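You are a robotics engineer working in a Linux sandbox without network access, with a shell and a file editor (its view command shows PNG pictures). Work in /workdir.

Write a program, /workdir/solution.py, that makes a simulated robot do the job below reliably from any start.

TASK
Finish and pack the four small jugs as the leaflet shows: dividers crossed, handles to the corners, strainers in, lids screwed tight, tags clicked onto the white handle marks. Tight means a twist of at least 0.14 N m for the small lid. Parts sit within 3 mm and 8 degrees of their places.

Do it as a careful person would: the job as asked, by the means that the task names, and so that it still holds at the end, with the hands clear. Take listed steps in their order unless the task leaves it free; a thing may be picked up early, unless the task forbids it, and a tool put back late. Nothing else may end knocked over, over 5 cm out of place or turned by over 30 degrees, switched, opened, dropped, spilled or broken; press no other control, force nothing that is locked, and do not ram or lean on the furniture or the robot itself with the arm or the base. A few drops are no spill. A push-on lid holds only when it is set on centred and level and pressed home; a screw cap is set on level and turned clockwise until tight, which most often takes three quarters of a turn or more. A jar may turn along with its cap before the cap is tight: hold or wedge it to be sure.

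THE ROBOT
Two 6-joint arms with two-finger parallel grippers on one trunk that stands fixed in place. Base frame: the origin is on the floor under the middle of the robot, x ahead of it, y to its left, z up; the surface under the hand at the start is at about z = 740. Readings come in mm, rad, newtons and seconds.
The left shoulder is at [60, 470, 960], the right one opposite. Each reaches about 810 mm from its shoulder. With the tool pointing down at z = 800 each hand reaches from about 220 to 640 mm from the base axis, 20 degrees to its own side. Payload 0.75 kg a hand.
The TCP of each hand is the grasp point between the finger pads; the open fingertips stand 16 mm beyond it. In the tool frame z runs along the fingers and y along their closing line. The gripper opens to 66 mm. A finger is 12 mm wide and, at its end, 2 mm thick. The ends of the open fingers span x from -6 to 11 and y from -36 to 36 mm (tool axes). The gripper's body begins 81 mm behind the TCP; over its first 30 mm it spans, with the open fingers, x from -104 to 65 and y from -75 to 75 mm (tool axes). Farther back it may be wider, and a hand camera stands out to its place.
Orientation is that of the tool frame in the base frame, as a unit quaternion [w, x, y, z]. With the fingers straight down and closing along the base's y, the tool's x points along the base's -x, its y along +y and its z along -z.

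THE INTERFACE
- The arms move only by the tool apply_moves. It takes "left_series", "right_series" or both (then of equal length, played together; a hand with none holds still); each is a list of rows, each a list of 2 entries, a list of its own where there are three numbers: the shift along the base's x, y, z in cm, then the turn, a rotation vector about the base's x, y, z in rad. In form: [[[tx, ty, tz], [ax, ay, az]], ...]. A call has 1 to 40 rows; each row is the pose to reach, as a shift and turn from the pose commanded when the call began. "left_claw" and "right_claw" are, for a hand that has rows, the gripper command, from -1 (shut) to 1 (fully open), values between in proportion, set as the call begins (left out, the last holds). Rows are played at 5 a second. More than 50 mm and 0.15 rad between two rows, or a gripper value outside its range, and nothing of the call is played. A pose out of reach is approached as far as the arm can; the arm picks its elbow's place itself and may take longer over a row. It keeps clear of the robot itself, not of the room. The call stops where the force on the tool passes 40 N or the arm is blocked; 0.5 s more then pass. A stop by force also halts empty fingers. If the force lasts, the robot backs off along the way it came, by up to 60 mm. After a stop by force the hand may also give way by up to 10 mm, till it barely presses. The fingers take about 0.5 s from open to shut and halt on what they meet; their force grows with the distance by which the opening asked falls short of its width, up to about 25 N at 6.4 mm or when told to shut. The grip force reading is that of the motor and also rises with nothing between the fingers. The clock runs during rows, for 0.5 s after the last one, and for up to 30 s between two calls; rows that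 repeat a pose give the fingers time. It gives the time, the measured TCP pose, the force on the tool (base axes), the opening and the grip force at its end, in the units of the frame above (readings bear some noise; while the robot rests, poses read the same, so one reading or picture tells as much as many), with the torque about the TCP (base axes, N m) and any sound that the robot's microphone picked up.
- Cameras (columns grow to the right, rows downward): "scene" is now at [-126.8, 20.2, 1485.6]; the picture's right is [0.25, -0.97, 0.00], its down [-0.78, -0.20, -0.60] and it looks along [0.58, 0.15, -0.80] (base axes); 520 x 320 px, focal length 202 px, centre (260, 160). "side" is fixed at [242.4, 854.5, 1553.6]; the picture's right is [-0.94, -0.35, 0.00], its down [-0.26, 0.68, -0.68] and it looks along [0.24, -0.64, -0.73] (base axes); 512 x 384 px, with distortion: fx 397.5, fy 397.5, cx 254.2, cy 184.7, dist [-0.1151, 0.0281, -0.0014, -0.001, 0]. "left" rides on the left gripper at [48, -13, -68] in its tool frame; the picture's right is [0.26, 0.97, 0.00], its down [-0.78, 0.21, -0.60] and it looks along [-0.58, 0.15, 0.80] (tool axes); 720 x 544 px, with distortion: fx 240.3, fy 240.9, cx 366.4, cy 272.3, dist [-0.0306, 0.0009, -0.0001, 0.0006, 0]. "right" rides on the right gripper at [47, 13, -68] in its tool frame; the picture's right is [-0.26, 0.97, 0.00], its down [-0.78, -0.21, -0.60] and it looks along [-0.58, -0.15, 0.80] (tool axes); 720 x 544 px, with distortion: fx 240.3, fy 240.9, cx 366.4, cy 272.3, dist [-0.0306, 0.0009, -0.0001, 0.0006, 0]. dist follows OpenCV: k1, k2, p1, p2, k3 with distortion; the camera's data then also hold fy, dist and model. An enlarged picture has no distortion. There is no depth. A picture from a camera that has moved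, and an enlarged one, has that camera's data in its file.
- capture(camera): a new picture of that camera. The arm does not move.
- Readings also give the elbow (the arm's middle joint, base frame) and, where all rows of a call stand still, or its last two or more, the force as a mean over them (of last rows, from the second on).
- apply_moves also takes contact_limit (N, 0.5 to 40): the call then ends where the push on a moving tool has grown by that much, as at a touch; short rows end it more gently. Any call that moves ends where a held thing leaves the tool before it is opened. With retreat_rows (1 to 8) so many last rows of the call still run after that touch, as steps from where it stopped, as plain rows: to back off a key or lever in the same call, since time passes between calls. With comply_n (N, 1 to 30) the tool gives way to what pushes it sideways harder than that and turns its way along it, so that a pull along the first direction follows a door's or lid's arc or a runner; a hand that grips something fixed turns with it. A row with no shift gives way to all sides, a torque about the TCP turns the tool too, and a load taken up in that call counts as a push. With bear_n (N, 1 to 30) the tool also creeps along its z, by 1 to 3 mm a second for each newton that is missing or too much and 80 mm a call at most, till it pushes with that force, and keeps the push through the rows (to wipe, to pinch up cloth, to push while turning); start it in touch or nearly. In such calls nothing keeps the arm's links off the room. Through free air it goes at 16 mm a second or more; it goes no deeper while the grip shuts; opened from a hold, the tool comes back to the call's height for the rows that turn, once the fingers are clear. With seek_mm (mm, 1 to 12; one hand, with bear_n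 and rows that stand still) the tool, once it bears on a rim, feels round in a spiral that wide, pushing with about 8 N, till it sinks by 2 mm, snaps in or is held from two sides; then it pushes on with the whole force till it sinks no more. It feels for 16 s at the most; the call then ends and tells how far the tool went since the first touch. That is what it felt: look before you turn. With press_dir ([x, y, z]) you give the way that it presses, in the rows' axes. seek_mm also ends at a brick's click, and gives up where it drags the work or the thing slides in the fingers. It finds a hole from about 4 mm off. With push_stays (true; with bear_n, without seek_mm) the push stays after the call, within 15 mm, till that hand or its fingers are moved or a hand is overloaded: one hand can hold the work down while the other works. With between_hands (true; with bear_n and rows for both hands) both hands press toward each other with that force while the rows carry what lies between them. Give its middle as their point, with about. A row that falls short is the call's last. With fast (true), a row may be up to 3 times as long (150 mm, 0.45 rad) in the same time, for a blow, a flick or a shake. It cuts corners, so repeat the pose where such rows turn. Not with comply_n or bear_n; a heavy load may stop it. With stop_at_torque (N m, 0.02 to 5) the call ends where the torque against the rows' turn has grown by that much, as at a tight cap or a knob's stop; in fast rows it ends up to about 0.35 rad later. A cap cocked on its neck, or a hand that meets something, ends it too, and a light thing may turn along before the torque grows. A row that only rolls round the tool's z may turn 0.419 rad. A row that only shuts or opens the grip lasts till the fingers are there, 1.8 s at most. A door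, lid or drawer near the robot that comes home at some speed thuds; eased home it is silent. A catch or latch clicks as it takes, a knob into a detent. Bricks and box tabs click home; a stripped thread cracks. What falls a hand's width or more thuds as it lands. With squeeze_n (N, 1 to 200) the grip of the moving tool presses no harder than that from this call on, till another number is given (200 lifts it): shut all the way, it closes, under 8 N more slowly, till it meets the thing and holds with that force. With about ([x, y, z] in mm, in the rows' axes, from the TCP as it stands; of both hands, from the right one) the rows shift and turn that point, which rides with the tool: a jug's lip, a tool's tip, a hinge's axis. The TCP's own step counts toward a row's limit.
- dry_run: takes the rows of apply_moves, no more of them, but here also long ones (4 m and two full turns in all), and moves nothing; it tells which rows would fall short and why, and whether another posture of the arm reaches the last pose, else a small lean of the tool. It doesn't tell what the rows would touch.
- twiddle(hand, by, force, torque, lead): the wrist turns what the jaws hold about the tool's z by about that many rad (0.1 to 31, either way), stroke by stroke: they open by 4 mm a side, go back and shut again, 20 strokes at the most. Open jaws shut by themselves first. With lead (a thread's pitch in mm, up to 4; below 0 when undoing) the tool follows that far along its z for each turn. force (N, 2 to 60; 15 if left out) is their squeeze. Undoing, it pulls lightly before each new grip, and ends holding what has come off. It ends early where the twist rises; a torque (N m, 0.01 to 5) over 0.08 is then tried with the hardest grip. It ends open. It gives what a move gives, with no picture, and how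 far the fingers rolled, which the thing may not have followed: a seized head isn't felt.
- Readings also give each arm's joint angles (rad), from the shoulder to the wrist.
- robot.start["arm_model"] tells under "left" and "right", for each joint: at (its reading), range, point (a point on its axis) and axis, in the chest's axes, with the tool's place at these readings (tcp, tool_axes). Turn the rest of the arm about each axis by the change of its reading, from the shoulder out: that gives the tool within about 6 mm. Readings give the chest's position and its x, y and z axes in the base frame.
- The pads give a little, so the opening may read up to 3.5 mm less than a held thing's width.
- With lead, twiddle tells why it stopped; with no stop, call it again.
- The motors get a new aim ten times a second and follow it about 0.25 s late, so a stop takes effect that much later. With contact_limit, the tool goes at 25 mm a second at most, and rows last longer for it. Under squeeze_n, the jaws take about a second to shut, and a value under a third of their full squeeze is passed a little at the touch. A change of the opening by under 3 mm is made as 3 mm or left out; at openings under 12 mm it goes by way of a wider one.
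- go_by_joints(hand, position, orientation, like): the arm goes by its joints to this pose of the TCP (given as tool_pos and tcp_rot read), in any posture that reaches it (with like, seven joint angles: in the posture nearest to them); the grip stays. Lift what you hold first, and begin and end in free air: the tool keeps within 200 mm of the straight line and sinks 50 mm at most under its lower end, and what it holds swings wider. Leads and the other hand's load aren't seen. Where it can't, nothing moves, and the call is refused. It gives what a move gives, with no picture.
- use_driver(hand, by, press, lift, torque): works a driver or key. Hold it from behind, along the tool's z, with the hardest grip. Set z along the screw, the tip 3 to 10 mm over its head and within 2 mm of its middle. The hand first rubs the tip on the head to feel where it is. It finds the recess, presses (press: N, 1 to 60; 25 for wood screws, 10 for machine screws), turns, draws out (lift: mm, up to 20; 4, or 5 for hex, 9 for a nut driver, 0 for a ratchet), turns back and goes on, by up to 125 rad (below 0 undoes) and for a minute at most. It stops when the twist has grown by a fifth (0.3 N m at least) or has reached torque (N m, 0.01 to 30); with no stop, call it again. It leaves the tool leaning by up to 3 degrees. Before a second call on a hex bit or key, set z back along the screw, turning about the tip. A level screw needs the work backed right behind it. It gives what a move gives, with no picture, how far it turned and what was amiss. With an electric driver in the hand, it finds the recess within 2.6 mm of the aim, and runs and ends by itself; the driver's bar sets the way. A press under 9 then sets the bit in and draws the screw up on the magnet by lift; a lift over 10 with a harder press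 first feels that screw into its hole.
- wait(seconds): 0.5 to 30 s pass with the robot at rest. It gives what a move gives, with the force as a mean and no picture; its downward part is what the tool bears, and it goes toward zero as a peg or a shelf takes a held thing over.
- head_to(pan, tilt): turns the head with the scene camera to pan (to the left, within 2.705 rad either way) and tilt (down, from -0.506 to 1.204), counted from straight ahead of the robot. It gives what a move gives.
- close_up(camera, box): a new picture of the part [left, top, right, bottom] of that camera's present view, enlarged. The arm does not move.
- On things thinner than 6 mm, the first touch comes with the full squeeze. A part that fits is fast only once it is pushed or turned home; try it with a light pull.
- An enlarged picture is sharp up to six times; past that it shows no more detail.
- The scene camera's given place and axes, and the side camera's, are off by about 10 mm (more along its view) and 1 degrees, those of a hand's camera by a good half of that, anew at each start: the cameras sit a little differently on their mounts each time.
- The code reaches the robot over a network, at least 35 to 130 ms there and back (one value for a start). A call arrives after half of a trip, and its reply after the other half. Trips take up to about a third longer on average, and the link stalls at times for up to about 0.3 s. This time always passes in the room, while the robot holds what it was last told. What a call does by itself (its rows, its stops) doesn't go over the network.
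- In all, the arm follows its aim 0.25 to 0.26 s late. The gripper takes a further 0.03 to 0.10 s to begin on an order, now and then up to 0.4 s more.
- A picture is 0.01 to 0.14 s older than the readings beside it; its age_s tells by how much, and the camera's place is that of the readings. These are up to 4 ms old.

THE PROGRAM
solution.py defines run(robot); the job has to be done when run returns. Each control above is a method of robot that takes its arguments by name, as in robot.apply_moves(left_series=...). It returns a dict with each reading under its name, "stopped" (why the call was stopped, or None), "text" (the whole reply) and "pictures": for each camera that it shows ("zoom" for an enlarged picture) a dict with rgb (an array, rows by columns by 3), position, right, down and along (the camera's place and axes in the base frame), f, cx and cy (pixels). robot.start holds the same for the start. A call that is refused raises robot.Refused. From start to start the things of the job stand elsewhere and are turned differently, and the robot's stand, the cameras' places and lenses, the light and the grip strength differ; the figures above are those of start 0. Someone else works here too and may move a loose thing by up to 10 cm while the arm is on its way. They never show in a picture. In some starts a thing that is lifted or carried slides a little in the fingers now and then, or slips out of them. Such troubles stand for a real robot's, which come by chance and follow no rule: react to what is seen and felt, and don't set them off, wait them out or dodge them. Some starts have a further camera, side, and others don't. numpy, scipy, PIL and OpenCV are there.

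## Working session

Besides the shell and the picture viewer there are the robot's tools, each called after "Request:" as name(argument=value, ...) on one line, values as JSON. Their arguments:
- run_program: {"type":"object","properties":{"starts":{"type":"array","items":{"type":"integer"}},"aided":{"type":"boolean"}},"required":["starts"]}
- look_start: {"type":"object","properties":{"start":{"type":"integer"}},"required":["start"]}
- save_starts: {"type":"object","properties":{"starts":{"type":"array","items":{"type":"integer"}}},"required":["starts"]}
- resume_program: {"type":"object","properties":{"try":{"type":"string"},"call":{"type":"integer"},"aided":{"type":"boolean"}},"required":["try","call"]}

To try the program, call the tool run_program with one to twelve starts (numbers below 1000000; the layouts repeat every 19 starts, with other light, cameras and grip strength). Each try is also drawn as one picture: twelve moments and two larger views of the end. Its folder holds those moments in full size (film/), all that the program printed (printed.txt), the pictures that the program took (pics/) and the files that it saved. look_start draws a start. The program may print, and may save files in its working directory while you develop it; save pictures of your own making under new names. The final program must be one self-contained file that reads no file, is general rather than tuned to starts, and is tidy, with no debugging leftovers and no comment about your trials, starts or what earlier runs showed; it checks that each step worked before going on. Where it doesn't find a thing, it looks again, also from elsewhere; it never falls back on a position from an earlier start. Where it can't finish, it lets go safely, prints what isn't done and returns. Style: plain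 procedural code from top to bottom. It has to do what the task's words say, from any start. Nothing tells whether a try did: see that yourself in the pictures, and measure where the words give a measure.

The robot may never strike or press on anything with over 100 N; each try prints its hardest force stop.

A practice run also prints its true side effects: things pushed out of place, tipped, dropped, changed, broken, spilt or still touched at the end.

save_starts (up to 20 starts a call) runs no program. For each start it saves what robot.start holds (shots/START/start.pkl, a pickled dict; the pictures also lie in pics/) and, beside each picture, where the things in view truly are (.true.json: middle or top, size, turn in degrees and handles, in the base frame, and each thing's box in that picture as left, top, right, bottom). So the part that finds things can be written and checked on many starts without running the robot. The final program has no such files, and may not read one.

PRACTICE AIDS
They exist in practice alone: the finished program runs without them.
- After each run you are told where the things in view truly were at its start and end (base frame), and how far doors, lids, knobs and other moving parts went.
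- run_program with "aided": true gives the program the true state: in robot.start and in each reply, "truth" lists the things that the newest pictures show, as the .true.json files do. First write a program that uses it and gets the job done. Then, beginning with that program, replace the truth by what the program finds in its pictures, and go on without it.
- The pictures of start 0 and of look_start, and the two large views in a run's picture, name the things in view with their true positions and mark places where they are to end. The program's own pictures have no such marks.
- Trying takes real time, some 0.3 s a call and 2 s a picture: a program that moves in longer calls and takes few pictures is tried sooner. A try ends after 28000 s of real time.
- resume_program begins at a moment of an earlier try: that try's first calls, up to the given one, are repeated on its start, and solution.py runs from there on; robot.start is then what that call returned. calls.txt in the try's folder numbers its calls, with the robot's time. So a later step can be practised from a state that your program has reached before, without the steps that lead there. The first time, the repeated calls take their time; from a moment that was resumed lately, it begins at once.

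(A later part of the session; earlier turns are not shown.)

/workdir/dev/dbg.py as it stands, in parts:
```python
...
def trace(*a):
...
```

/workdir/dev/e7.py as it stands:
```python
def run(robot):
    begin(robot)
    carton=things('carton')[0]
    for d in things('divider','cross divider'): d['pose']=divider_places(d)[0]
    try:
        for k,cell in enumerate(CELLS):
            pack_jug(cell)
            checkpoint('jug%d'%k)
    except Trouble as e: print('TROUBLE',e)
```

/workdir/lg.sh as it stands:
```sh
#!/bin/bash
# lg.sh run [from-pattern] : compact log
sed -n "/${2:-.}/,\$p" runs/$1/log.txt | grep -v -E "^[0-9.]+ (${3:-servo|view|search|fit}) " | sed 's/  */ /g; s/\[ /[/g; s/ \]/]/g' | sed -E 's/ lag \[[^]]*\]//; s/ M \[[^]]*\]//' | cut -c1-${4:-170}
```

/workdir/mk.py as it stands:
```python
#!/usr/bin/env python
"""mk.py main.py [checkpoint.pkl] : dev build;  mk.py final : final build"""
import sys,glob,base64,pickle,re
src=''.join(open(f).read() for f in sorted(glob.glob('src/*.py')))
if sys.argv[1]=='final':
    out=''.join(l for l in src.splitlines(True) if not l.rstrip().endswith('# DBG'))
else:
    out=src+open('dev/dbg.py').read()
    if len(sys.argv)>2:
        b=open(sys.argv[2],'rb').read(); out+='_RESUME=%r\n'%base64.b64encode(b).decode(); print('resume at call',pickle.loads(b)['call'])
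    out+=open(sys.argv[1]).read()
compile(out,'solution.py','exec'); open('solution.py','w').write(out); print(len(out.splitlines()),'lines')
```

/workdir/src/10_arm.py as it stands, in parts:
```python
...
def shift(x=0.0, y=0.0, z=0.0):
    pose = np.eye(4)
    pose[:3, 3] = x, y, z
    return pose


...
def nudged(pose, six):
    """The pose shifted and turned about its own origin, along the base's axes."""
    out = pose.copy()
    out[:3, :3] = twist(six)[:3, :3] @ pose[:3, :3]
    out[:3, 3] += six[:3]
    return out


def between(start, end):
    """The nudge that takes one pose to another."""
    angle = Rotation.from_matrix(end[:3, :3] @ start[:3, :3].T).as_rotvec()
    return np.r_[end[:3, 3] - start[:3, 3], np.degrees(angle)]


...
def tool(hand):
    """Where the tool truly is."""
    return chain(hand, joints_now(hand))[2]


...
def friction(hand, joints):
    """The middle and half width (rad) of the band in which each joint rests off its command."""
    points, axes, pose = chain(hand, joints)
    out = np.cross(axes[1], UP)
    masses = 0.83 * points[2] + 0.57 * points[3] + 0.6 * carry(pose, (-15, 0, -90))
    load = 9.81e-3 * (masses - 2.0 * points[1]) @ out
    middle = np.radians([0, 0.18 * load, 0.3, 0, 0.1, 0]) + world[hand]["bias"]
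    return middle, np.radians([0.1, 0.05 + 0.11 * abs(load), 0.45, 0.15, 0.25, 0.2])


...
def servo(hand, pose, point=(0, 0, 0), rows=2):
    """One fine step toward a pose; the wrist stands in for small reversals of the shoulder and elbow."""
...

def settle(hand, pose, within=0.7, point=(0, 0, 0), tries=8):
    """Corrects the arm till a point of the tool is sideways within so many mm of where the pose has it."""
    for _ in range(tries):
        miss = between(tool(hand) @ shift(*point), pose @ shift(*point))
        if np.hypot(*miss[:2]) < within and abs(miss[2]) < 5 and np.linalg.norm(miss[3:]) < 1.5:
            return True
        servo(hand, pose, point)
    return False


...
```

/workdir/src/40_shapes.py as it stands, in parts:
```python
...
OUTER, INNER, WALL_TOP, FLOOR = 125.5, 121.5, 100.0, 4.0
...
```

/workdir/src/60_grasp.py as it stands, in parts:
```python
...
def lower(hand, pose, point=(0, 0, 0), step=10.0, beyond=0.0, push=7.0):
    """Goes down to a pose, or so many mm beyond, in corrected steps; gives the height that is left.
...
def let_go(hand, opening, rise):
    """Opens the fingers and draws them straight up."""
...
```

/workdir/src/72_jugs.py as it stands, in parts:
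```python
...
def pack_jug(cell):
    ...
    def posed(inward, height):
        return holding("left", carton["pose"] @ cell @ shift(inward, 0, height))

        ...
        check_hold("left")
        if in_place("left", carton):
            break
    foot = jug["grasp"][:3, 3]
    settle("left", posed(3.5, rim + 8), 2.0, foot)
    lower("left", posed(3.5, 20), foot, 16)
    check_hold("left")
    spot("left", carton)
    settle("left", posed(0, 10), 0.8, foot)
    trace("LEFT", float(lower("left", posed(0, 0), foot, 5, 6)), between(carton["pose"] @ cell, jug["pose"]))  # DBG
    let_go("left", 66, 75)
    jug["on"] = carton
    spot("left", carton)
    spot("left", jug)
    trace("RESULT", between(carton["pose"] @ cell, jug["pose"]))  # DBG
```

View /tmp/m.png

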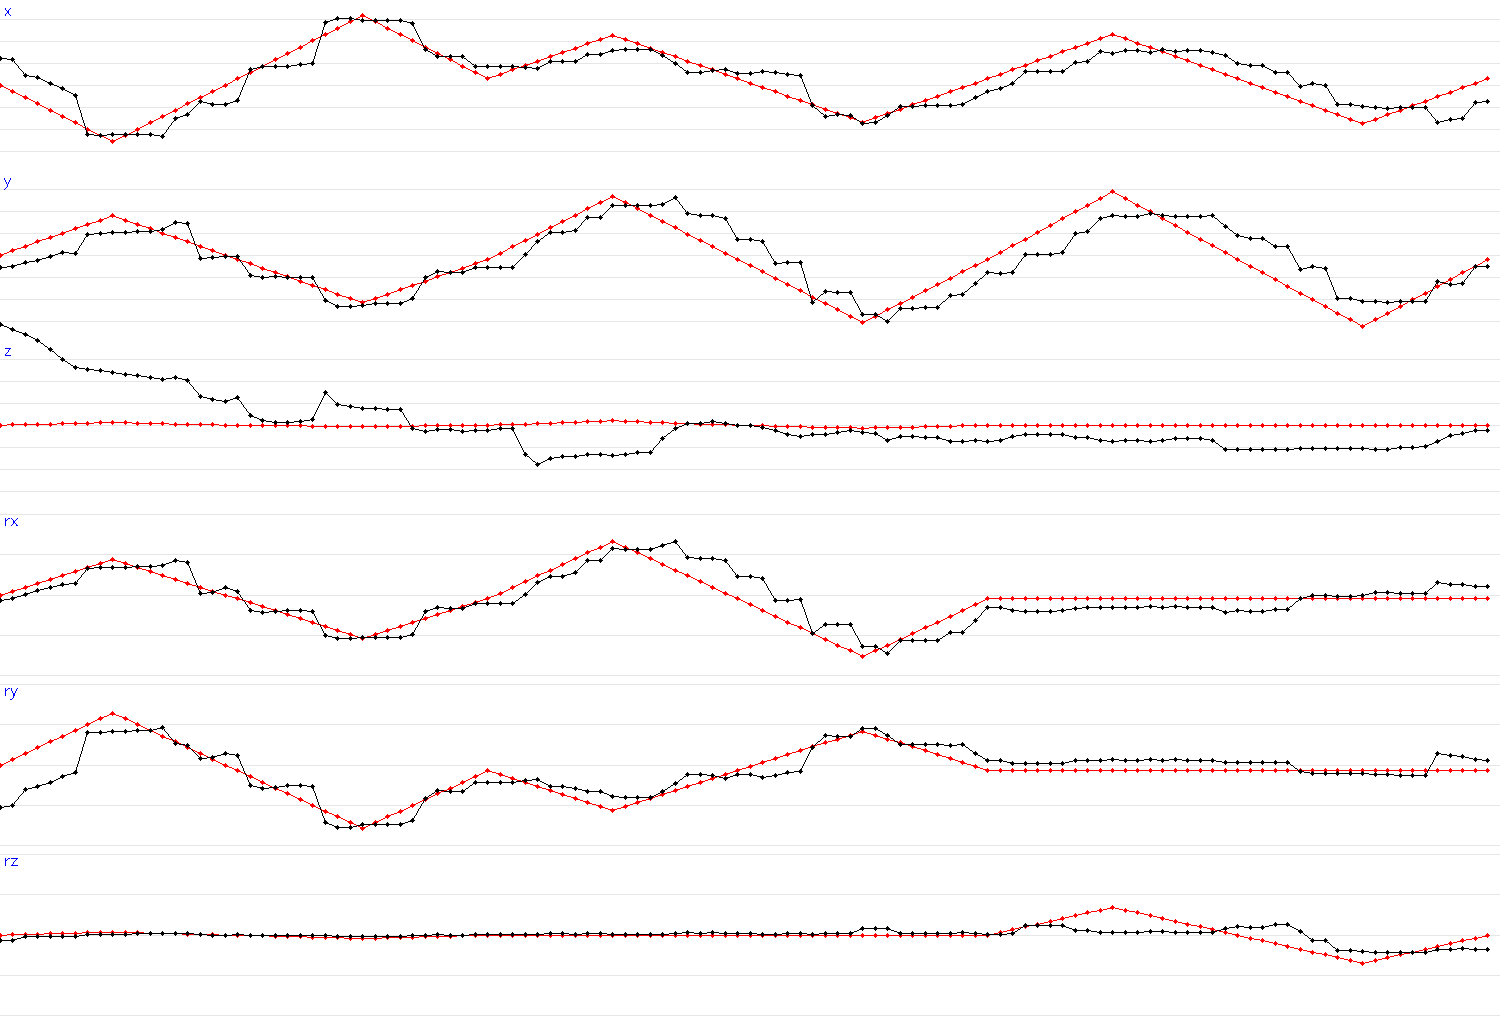

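```bash
cd /workdir && python - <<'E'
p='src/10_arm.py'; s=open(p).read()
s=s.replace("np.radians([0.1, 0.05 + 0.11 * abs(load), 0.45, 0.15, 0.25, 0.2])","np.radians([0.09, 0.05 + 0.11 * abs(load), 0.35, 0.1, 0.1, 0.05])")
s=s.replace('''def settle(hand, pose, within=0.7, point=(0, 0, 0), tries=8):
    """Corrects the arm till a point of the tool is sideways within so many mm of where the pose has it."""
    for _ in range(tries):
        miss = between(tool(hand) @ shift(*point), pose @ shift(*point))
        if np.hypot(*miss[:2]) < within and abs(miss[2]) < 5 and np.linalg.norm(miss[3:]) < 1.5:
            return True
        servo(hand, pose, point)
    return False''','''def settle(hand, pose, within=0.7, point=(0, 0, 0), tries=8, level=4.0):
    """Corrects the arm till a point of the tool is within so many mm, sideways and in level, of where the pose has it."""
    for _ in range(tries):
        now = tool(hand) @ shift(*point)
        miss = between(now, pose @ shift(*point))
        if np.hypot(*miss[:2]) < within and abs(miss[2]) < level and np.linalg.norm(miss[3:]) < 1.5:
            return True
        share = 0.7 if np.hypot(*miss[:2]) < 2.5 else 0.9
        servo(hand, nudged(now, share * miss) @ shift(*-np.array(point)), point)
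    return False''')
open(p,'w').write(s)
p='src/72_jugs.py'; s=open(p).read()
s=s.replace('''    settle("left", posed(0, 10), 0.8, foot)
    trace("LEFT", float(lower("left", posed(0, 0), foot, 5, 6)), between(carton["pose"] @ cell, jug["pose"]))  # DBG
''','''    servo("left", posed(1, 11), foot)
    settle("left", posed(0, 5), 0.8, foot, 10, 2.5)
    trace("LEFT", between(carton["pose"] @ cell, jug["pose"]))  # DBG
''').replace('''    let_go("left", 66, 75)
    jug["on"] = carton
''','''    jug["pose"] = shift(z=carton["pose"][2, 3] + FLOOR - jug["pose"][2, 3]) @ jug["pose"]
    let_go("left", 66, 75)
    jug["on"] = carton
''')
open(p,'w').write(s)
E
python mk.py dev/e7.py runs/013_start0/cp_cro.pkl
```

```text
resume at call 149
1586 lines
```

Request:
resume_program(try="013_start0", call=149)

```text
start 0: the program ran to its end; ended at 395 s after 145 calls; force stops 0; side effects: none; picture: runs/016_start0/film.png
truly, at the start (base frame, mm): display carton middle [489.0, 194.0, 790.0], turned -90.0 degrees; card divider middle [535.0, -90.0, 785.0], turned -90.0 degrees; card divider middle [618.0, -72.0, 785.0], turned -99.0 degrees; small jug middle [383.0, 412.0, 826.0], turned -2.0 degrees; tea strainer middle [404.0, 26.0, 767.0], turned -86.0 degrees; small jug middle [353.0, 533.0, 826.0], turned -5.0 degrees; tea strainer middle [407.0, -57.0, 767.0], turned -103.0 degrees; small jug middle [566.0, 418.0, 826.0], turned 19.0 degrees; tea strainer middle [412.0, -131.0, 767.0], turned -92.0 degrees; small jug middle [632.0, 583.0, 826.0], turned -9.0 degrees; tea strainer middle [515.0, -258.0, 767.0], turned -88.0 degrees; small lid middle [311.0, 36.0, 756.0], turned 38.0 degrees; clip tag middle [460.0, -14.0, 780.0], turned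 -90.0 degrees; small lid middle [311.0, -52.0, 756.0], turned 32.0 degrees; clip tag middle [460.0, -68.0, 780.0], turned -90.0 degrees; small lid middle [312.0, -141.0, 756.0], turned 43.0 degrees
truly, at the end (base frame, mm): display carton middle [485.0, 194.0, 790.0], turned -90.0 degrees; card divider middle [486.0, 192.0, 789.0], turned -90.0 degrees; card divider middle [486.0, 193.0, 789.0], turned 0.0 degrees; small jug middle [551.0, 122.0, 830.0], turned 135.0 degrees; tea strainer middle [404.0, 26.0, 767.0], turned -86.0 degrees; small jug middle [416.0, 127.0, 830.0], turned 45.0 degrees; tea strainer middle [407.0, -57.0, 767.0], turned -103.0 degrees; small jug middle [552.0, 262.0, 830.0], turned -135.0 degrees; tea strainer middle [412.0, -131.0, 767.0], turned -92.0 degrees; small jug middle [416.0, 262.0, 830.0], turned -45.0 degrees; tea strainer middle [515.0, -258.0, 767.0], turned -88.0 degrees; small lid middle [311.0, 36.0, 756.0], turned 38.0 degrees; clip tag middle [460.0, -14.0, 780.0], turned -90.0 degrees; small lid middle [311.0, -52.0, 756.0], turned 32.0 degrees; clip tag middle [460.0, -68.0, 780.0], turned -90.0 degrees; small lid middle [312.0, -141.0, 756.0], turned 43.0 degrees
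```

```bash
cd /workdir; ./lg.sh 016_start0 . 'servo|search|fit|route|play|view' | cut -c1-140
```

```text
214.2 PICK left jug 2.75 [4.25 -1.14 165.2] lean 16.00 yaw 165.00
222.3 match jug [403.98 410.4 741.1] -2.05 0.05 by [-0.02 0.4 1.1 -0.04 0.03 -2.05] found 0.82 0.82
224.2 match jug [404.07 410.6 741.45] -2.06 0.04 by [0.09 0.19 0.35 -0.03 0.02 -0.01] found 0.79 0.79
233.2 hold jug pose [404.27 408.93 769.46] -1.94 tilt 0.70 found 0.89
239.7 hold jug pose [532.46 146.38 858.97] 134.92 tilt 2.57 found 0.85
239.7 match carton [483.21 192.05 742.42] -0.89 0.10 by [-0.86 0.81 -0.33 -0.1 -0.01 -0.1] found 0.96 0.96
249.4 hold jug pose [534.96 142.28 765.89] 133.47 tilt 0.69 found 0.88
249.4 match carton [483.25 191.86 742.54] -0.90 0.07 by [0.04 -0.19 0.11 -0.07 -0.02 -0.01] found 1.00 1.00
260.6 LEFT [0.86 -3.25 2.12 -0.63 -0.2 -0.37]
264.8 match carton [483.51 191.5 742.36] -0.97 0.12 by [0.26 -0.36 -0.17 -0.11 -0.05 -0.07] found 1.00 1.00
264.8 match jug [534.9 134.21 746.82] 134.21 0.06 by [-2.34 0.66 0.46 0.01 -0.06 0.54] found 0.82 0.82
264.8 RESULT [-1.48 -2.59 0.46 0. 0. 0.18]
264.8 checkpoint jug0 call 189
264.8 PICK left jug 0.69 [3.42 0. 166.3] lean 0.00 yaw 180.00
270.3 match jug [585.62 422.07 741.17] 17.95 0.11 by [-0.38 -1.93 1.17 -0.11 -0.02 -2.05] found 0.83 0.83
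272.1 match jug [585.48 421.96 741.62] 17.96 0.10 by [-0.14 -0.11 0.45 -0.1 -0.01 0.01] found 0.86 0.86
281.2 hold jug pose [587.27 422.14 771.02] 17.59 tilt 0.11 found 0.86
288.2 hold jug pose [530.68 244.47 862.39] -135.94 tilt 2.36 found 0.86
288.2 match carton [483.37 191.9 742.34] -0.95 0.10 by [-0.14 0.4 -0.03 -0.08 -0.07 0.03] found 1.00 1.00
299.4 hold jug pose [536.26 243.13 765.41] -135.83 tilt 0.03 found 0.83
299.4 match carton [483.69 191.59 742.33] -0.90 0.09 by [0.32 -0.31 -0.01 -0.09 0.03 0.04] found 0.97 0.97
302.9 LEFT [-0.15 -0.14 4.57 -0.07 0.02 -0.09]
307.3 match carton [483.21 191.73 742.29] -0.95 0.17 by [-0.48 0.14 -0.04 -0.17 -0.01 -0.04] found 0.98 0.98
307.3 match jug [536.97 245.31 746.26] -136.19 0.17 by [-0.77 0.81 -0.03 -0.15 -0.08 -0.16] found 0.86 0.86
307.3 RESULT [-0.92 0.67 -0.03 0. 0. -0.25]
307.3 checkpoint jug1 call 222
307.3 PICK left jug 0.00 [3.42 0. 166.3] lean 0.00 yaw 180.00
313.2 match jug [375.76 530.72 740.59] -5.41 0.12 by [-0.24 -1.28 0.59 -0.11 -0.03 -5.41] found 0.91 0.91
314.8 match jug [375.64 531.24 740.46] -5.39 0.09 by [-0.12 0.52 -0.13 -0.09 -0.04 0.02] found 0.88 0.88
322.8 hold jug pose [375.7 530.05 767.85] -5.26 tilt 0.42 found 0.87
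328.1 hold jug pose [436.3 141.9 861.36] 44.20 tilt 1.69 found 0.83
328.1 match carton [483.39 191.78 742.16] -0.96 0.09 by [0.18 0.05 -0.13 -0.06 -0.07 -0.02] found 1.00 1.00
340.3 hold jug pose [430.83 141.01 765.81] 44.03 tilt 0.02 found 0.86
340.3 match carton [483.28 191.45 742.3] -0.96 0.05 by [-0.11 -0.33 0.14 0.03 -0.04 0.01] found 0.97 0.97
351.5 LEFT [0.38 0.84 1.27 0.11 -0.11 0.15]
355.8 match carton [483.52 191.65 742.32] -0.96 0.13 by [0.24 0.2 0.02 -0.08 -0.1 0.] found 0.98 0.98
355.8 match jug [428.8 139.96 746.59] 43.87 0.21 by [-0.41 0.36 0.26 -0.2 -0.06 -0.32] found 0.86 0.86
355.8 RESULT [-0.03 1.2 0.26 0. 0. -0.17]
355.8 checkpoint jug2 call 263
355.8 PICK left jug 1.60 [2.19 0. 167.09] lean 16.00 yaw 180.00
361.0 match jug [654.39 576.76 740.93] -9.98 0.14 by [0.39 0.76 0.93 -0.12 -0.07 0.02] found 0.86 0.86
362.4 match jug [654.28 576.87 740.89] -10.00 0.11 by [-0.11 0.11 -0.04 -0.1 -0.04 -0.02] found 0.88 0.88
372.9 hold jug pose [652.44 577.54 767.77] -9.94 tilt 0.38 found 0.80
379.0 hold jug pose [432.38 243.67 860.43] -46.27 tilt 0.47 found 0.80
379.0 match carton [483.18 191.8 742.56] -0.94 0.07 by [-0.35 0.15 0.23 -0.06 0.04 0.02] found 0.96 0.96
388.0 hold jug pose [432.94 243.4 765.81] -45.98 tilt 0.06 found 0.87
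388.0 match carton [483.46 191.51 742.63] -0.96 0.07 by [0.28 -0.3 0.07 -0.06 -0.04 -0.02] found 0.93 0.93
390.5 LEFT [-0.39 0.1 6.33 0.02 0.14 -0.05]
394.9 match carton [483.44 191.78 742.69] -0.92 0.13 by [-0.02 0.28 0.07 -0.12 -0.05 0.03] found 0.97 0.97
394.9 match jug [429.71 246.83 746.25] -46.05 0.12 by [-0.41 0.28 -0.44 -0.09 -0.08 -0.08] found 0.86 0.86
394.9 RESULT [-0.8 0.38 -0.44 0. 0. -0.13]
394.9 checkpoint jug3 call 294
```

```bash
cd /workdir && sed -n '/^249.4 view/,/LEFT/p' runs/016_start0/log.txt | grep -E "servo|play" | sed 's/  */ /g; s/\[ /[/g; s/ \]/]/g' | sed -E 's/ M \[.*//; s/play left//' | cut -c1-200;  sed -n '/^340.3 view/,/LEFT/p' runs/016_start0/log.txt | grep -E "servo" | sed 's/  */ /g; s/\[ /[/g; s/ \]/]/g'  | cut -c1-200
```

```text
250.9  3 {} at [533.05 141.88 921.64] lag [-0.44 1.92 -1.34 1.82 0.45 0.16] F [-3.5, 1.1, -1.2]
250.9 servo miss [0.55 -0.85 0.57 -0.08 0.09 0.02] asked [0. 0.64 0.61 -0.59 -1.46 -0.28] got [-0.01 0.39 1.15 -0.49 -1.78 -0.23] way [-0.87 1. 1. -1. -1. -1.]
251.9  2 {} at [532.89 141.7 916.5] lag [-1.52 2.48 -2.66 2.02 0.93 0.15] F [-4.6, 1.9, -0.6]
251.9 servo miss [2.14 -1.47 1.36 -0.24 -0.33 0.] asked [-0. 0.42 0. -0.11 -0.45 0.07] got [-0.01 0.52 0. -0.05 -0.1 -0.] way [-0.74 1. 1. -1. -1. 1.]
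252.9  2 {} at [533.78 140.71 916.59] lag [-1.96 2.48 -2.21 2.11 0.94 -0.01] F [-0.6, 1.4, -0.2]
252.9 servo miss [0.59 0.04 -0.36 0.04 0.01 0.15] asked [0. 0.07 0. -0.1 -0.49 0.09] got [0.01 0.03 0. -0.16 -0.38 0.24] way [-0.8 1. 0.99 -1. -1. 1.]
253.8  2 {} at [535.04 140.26 916.33] lag [-1.34 1.75 -2.1 1.81 0.84 0.39] F [1.1, 0.1, 0.1]
253.8 servo miss [-1.49 0.88 -0.03 0.2 0.25 -0.37] asked [0. 0.04 0. 0.04 -0.12 -0.1] got [-0.01 0.01 0.08 0.07 -0.5 -0.43] way [-0.73 1. 0.76 0.04 -1. -1.]
254.8  2 {} at [534.25 139.95 915.66] lag [-1.04 0.91 -2.63 1.46 0.68 0.29] F [1.0, -0.9, 0.4]
254.8 servo miss [0.29 1.03 0.57 0.19 0.06 0.22] asked [0. 0. 0. -0. 0.18 0.21] got [0. 0.02 0.08 -0.22 0.04 0.51] way [-0.76 0.97 0.51 -1. 1. 1.]
255.7  2 {} at [533.79 141.49 913.7] lag [-2.35 0.8 -4.28 1.72 0.77 -0.17] F [3.0, -0.7, -0.8]
255.7 servo miss [0.51 -1.87 2.36 -0.26 0.06 0.21] asked [0.02 0. 0. 0.1 0.08 -0.1] got [-0. -0.01 0.31 0.34 -0.05 0.07] way [0.63 0.98 1. 1. 1. -1.]
256.7  2 {} at [533.53 141.2 912.88] lag [-3.1 1.17 -5.57 1.89 1.12 -0.22] F [-10.0, 5.7, -2.7]
256.7 servo miss [1.55 0.01 2.57 0.14 -0.27 0.] asked [0.05 0. 0. -0.21 -0.13 -0.06] got [0.09 0.12 -0.04 -0.4 0.07 -0.02] way [0.24 1. 1. -1. -1. -1.]
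257.8  2 {} at [534.87 141.85 913.13] lag [-2.82 1.69 -5.42 2.11 1.01 0.16] F [-4.9, 1.9, -1.3]
257.8 servo miss [-1.16 -1.5 2.09 -0.13 0.18 -0.25] asked [0. 0. 0. 0.02 -0.19 -0.] got [-0.01 -0.01 -0.03 0.43 -0.21 -0.38] way [0.39 1. 1. 1. -1. -1.]
258.7  2 {} at [534.73 141.54 912.59] lag [-2.26 2.47 -6.12 2.36 1.05 0.29] F [-9.3, 6.1, -2.8]
258.7 servo miss [-0.04 -0.66 2.7 -0.01 -0.02 -0.15] asked [0. 0. 0. -0.26 -0. 0.24] got [0. 0.08 -0.03 -0.11 0.01 0.03] way [0.38 0.92 1. -1. -1. 1.]
259.7  2 {} at [534.72 141.47 912.67] lag [-2.25 2.71 -6.21 2.52 1.05 0.44] F [-5.2, 4.1, -1.7]
259.7 servo miss [-0.17 -0.71 2.45 -0.02 0.01 -0.15] asked [0.03 0. 0. -0.21 -0.03 0.25] got [-0.01 -0. -0.01 -0. 0. -0.] way [0.81 0.92 1. -1. -1. 1.]
260.6  2 {} at [534.87 139.08 913.28] lag [-1.92 0.72 -5.7 1.99 0.83 0.01] F [1.5, -0.5, -0.2]
260.6 servo miss [-0.78 3.56 1.81 0.64 0.19 0.43] asked [0.03 0. 0. -0.21 -0.02 0.24] got [0.01 0.01 0. -0.69 -0.39 0.82] way [1. 0.92 0.99 -1. -1. 1.]
341.9 servo miss [-1.94 -1.07 -0.99 0.12 0.08 0.07] asked [-0.27 0.34 1.04 0.02 -1.39 -0.32] got [-0. 0.26 0.98 -0.02 -1.39 0.03] way [-1. 1. 1. 1. -1. -1.]
342.9 servo miss [1.25 -0.2 -0.19 -0.02 0.02 0.08] asked [-0.35 0.31 0.7 0.03 -0.89 -0.42] got [-0.44 0.08 1.06 0.06 -1.01 -0.44] way [-1. 1. 1. 0.75 -1. -1.]
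343.8 servo miss [-0.3 -2.01 1.17 -0.34 0.12 -0.47] asked [0.04 0.08 0. -0. -0.15 -0.] got [-0.01 0.19 0.03 0.32 -0.08 -0.61] way [0.93 1. 0.9 1. -1. -1.]
344.8 servo miss [-0.5 -1.02 0.84 -0.17 0.17 0.08] asked [0.05 0. 0. -0.24 -0.16 0.41] got [-0.01 0.02 0.01 0.01 -0.13 0.38] way [1. 0.98 0.87 -1. -1. 1.]
345.7 servo miss [2.61 2.04 1.92 0.28 -0.36 0.11] asked [0.05 0. 0. -0.25 -0.08 0.15] got [0.01 0.13 0.02 -0.71 -0.08 0.32] way [1. 1. 0.82 -1. -0.99 1.]
346.7 servo miss [0.23 1.49 2.18 0.26 -0.04 0.06] asked [0.07 0. 0. 0.31 -0.12 -0.09] got [0.07 0.03 -0.03 0.1 -0.23 0.02] way [0.91 0.96 0.91 1. -1. -1.]
347.6 servo miss [-1.12 -0.78 1.92 -0.12 0.18 0.13] asked [0. 0. 0. 0.17 0.08 -0.08] got [-0.01 0.02 0.01 0.4 0. -0.02] way [1. 0.94 0.87 1. 1. -1.]
348.6 servo miss [-0.56 -0.46 1.99 -0.08 0.1 0.15] asked [0. 0. 0. -0.11 0.06 -0.07] got [-0.01 0.01 0.01 0.03 0.03 0.03] way [1. 0.93 0.85 -1. 1. -1.]
349.6 servo miss [-0.36 -0.45 2.54 -0.06 0.09 -0.1] asked [0. 0. 0. -0.13 0.03 -0.1] got [-0.01 -0. 0.13 -0.01 -0.11 -0.24] way [1. 0.93 1. -1. 1. -1.]
350.5 servo miss [-0.22 -0.64 2.57 -0.08 0.08 -0.03] asked [0. 0. 0. -0.13 0. 0.07] got [0. -0.02 0.08 0. -0.03 0.] way [0.99 0.96 0.78 -1. 1. 1.]
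351.5 servo miss [-0.26 -0.59 2.66 -0.08 0.08 -0.14] asked [0. 0. 0. -0.13 -0.03 0.07] got [-0. 0.01 0. 0. -0.01 -0.11] way [1. 0.94 0.77 -1. -0.59 1.]
```

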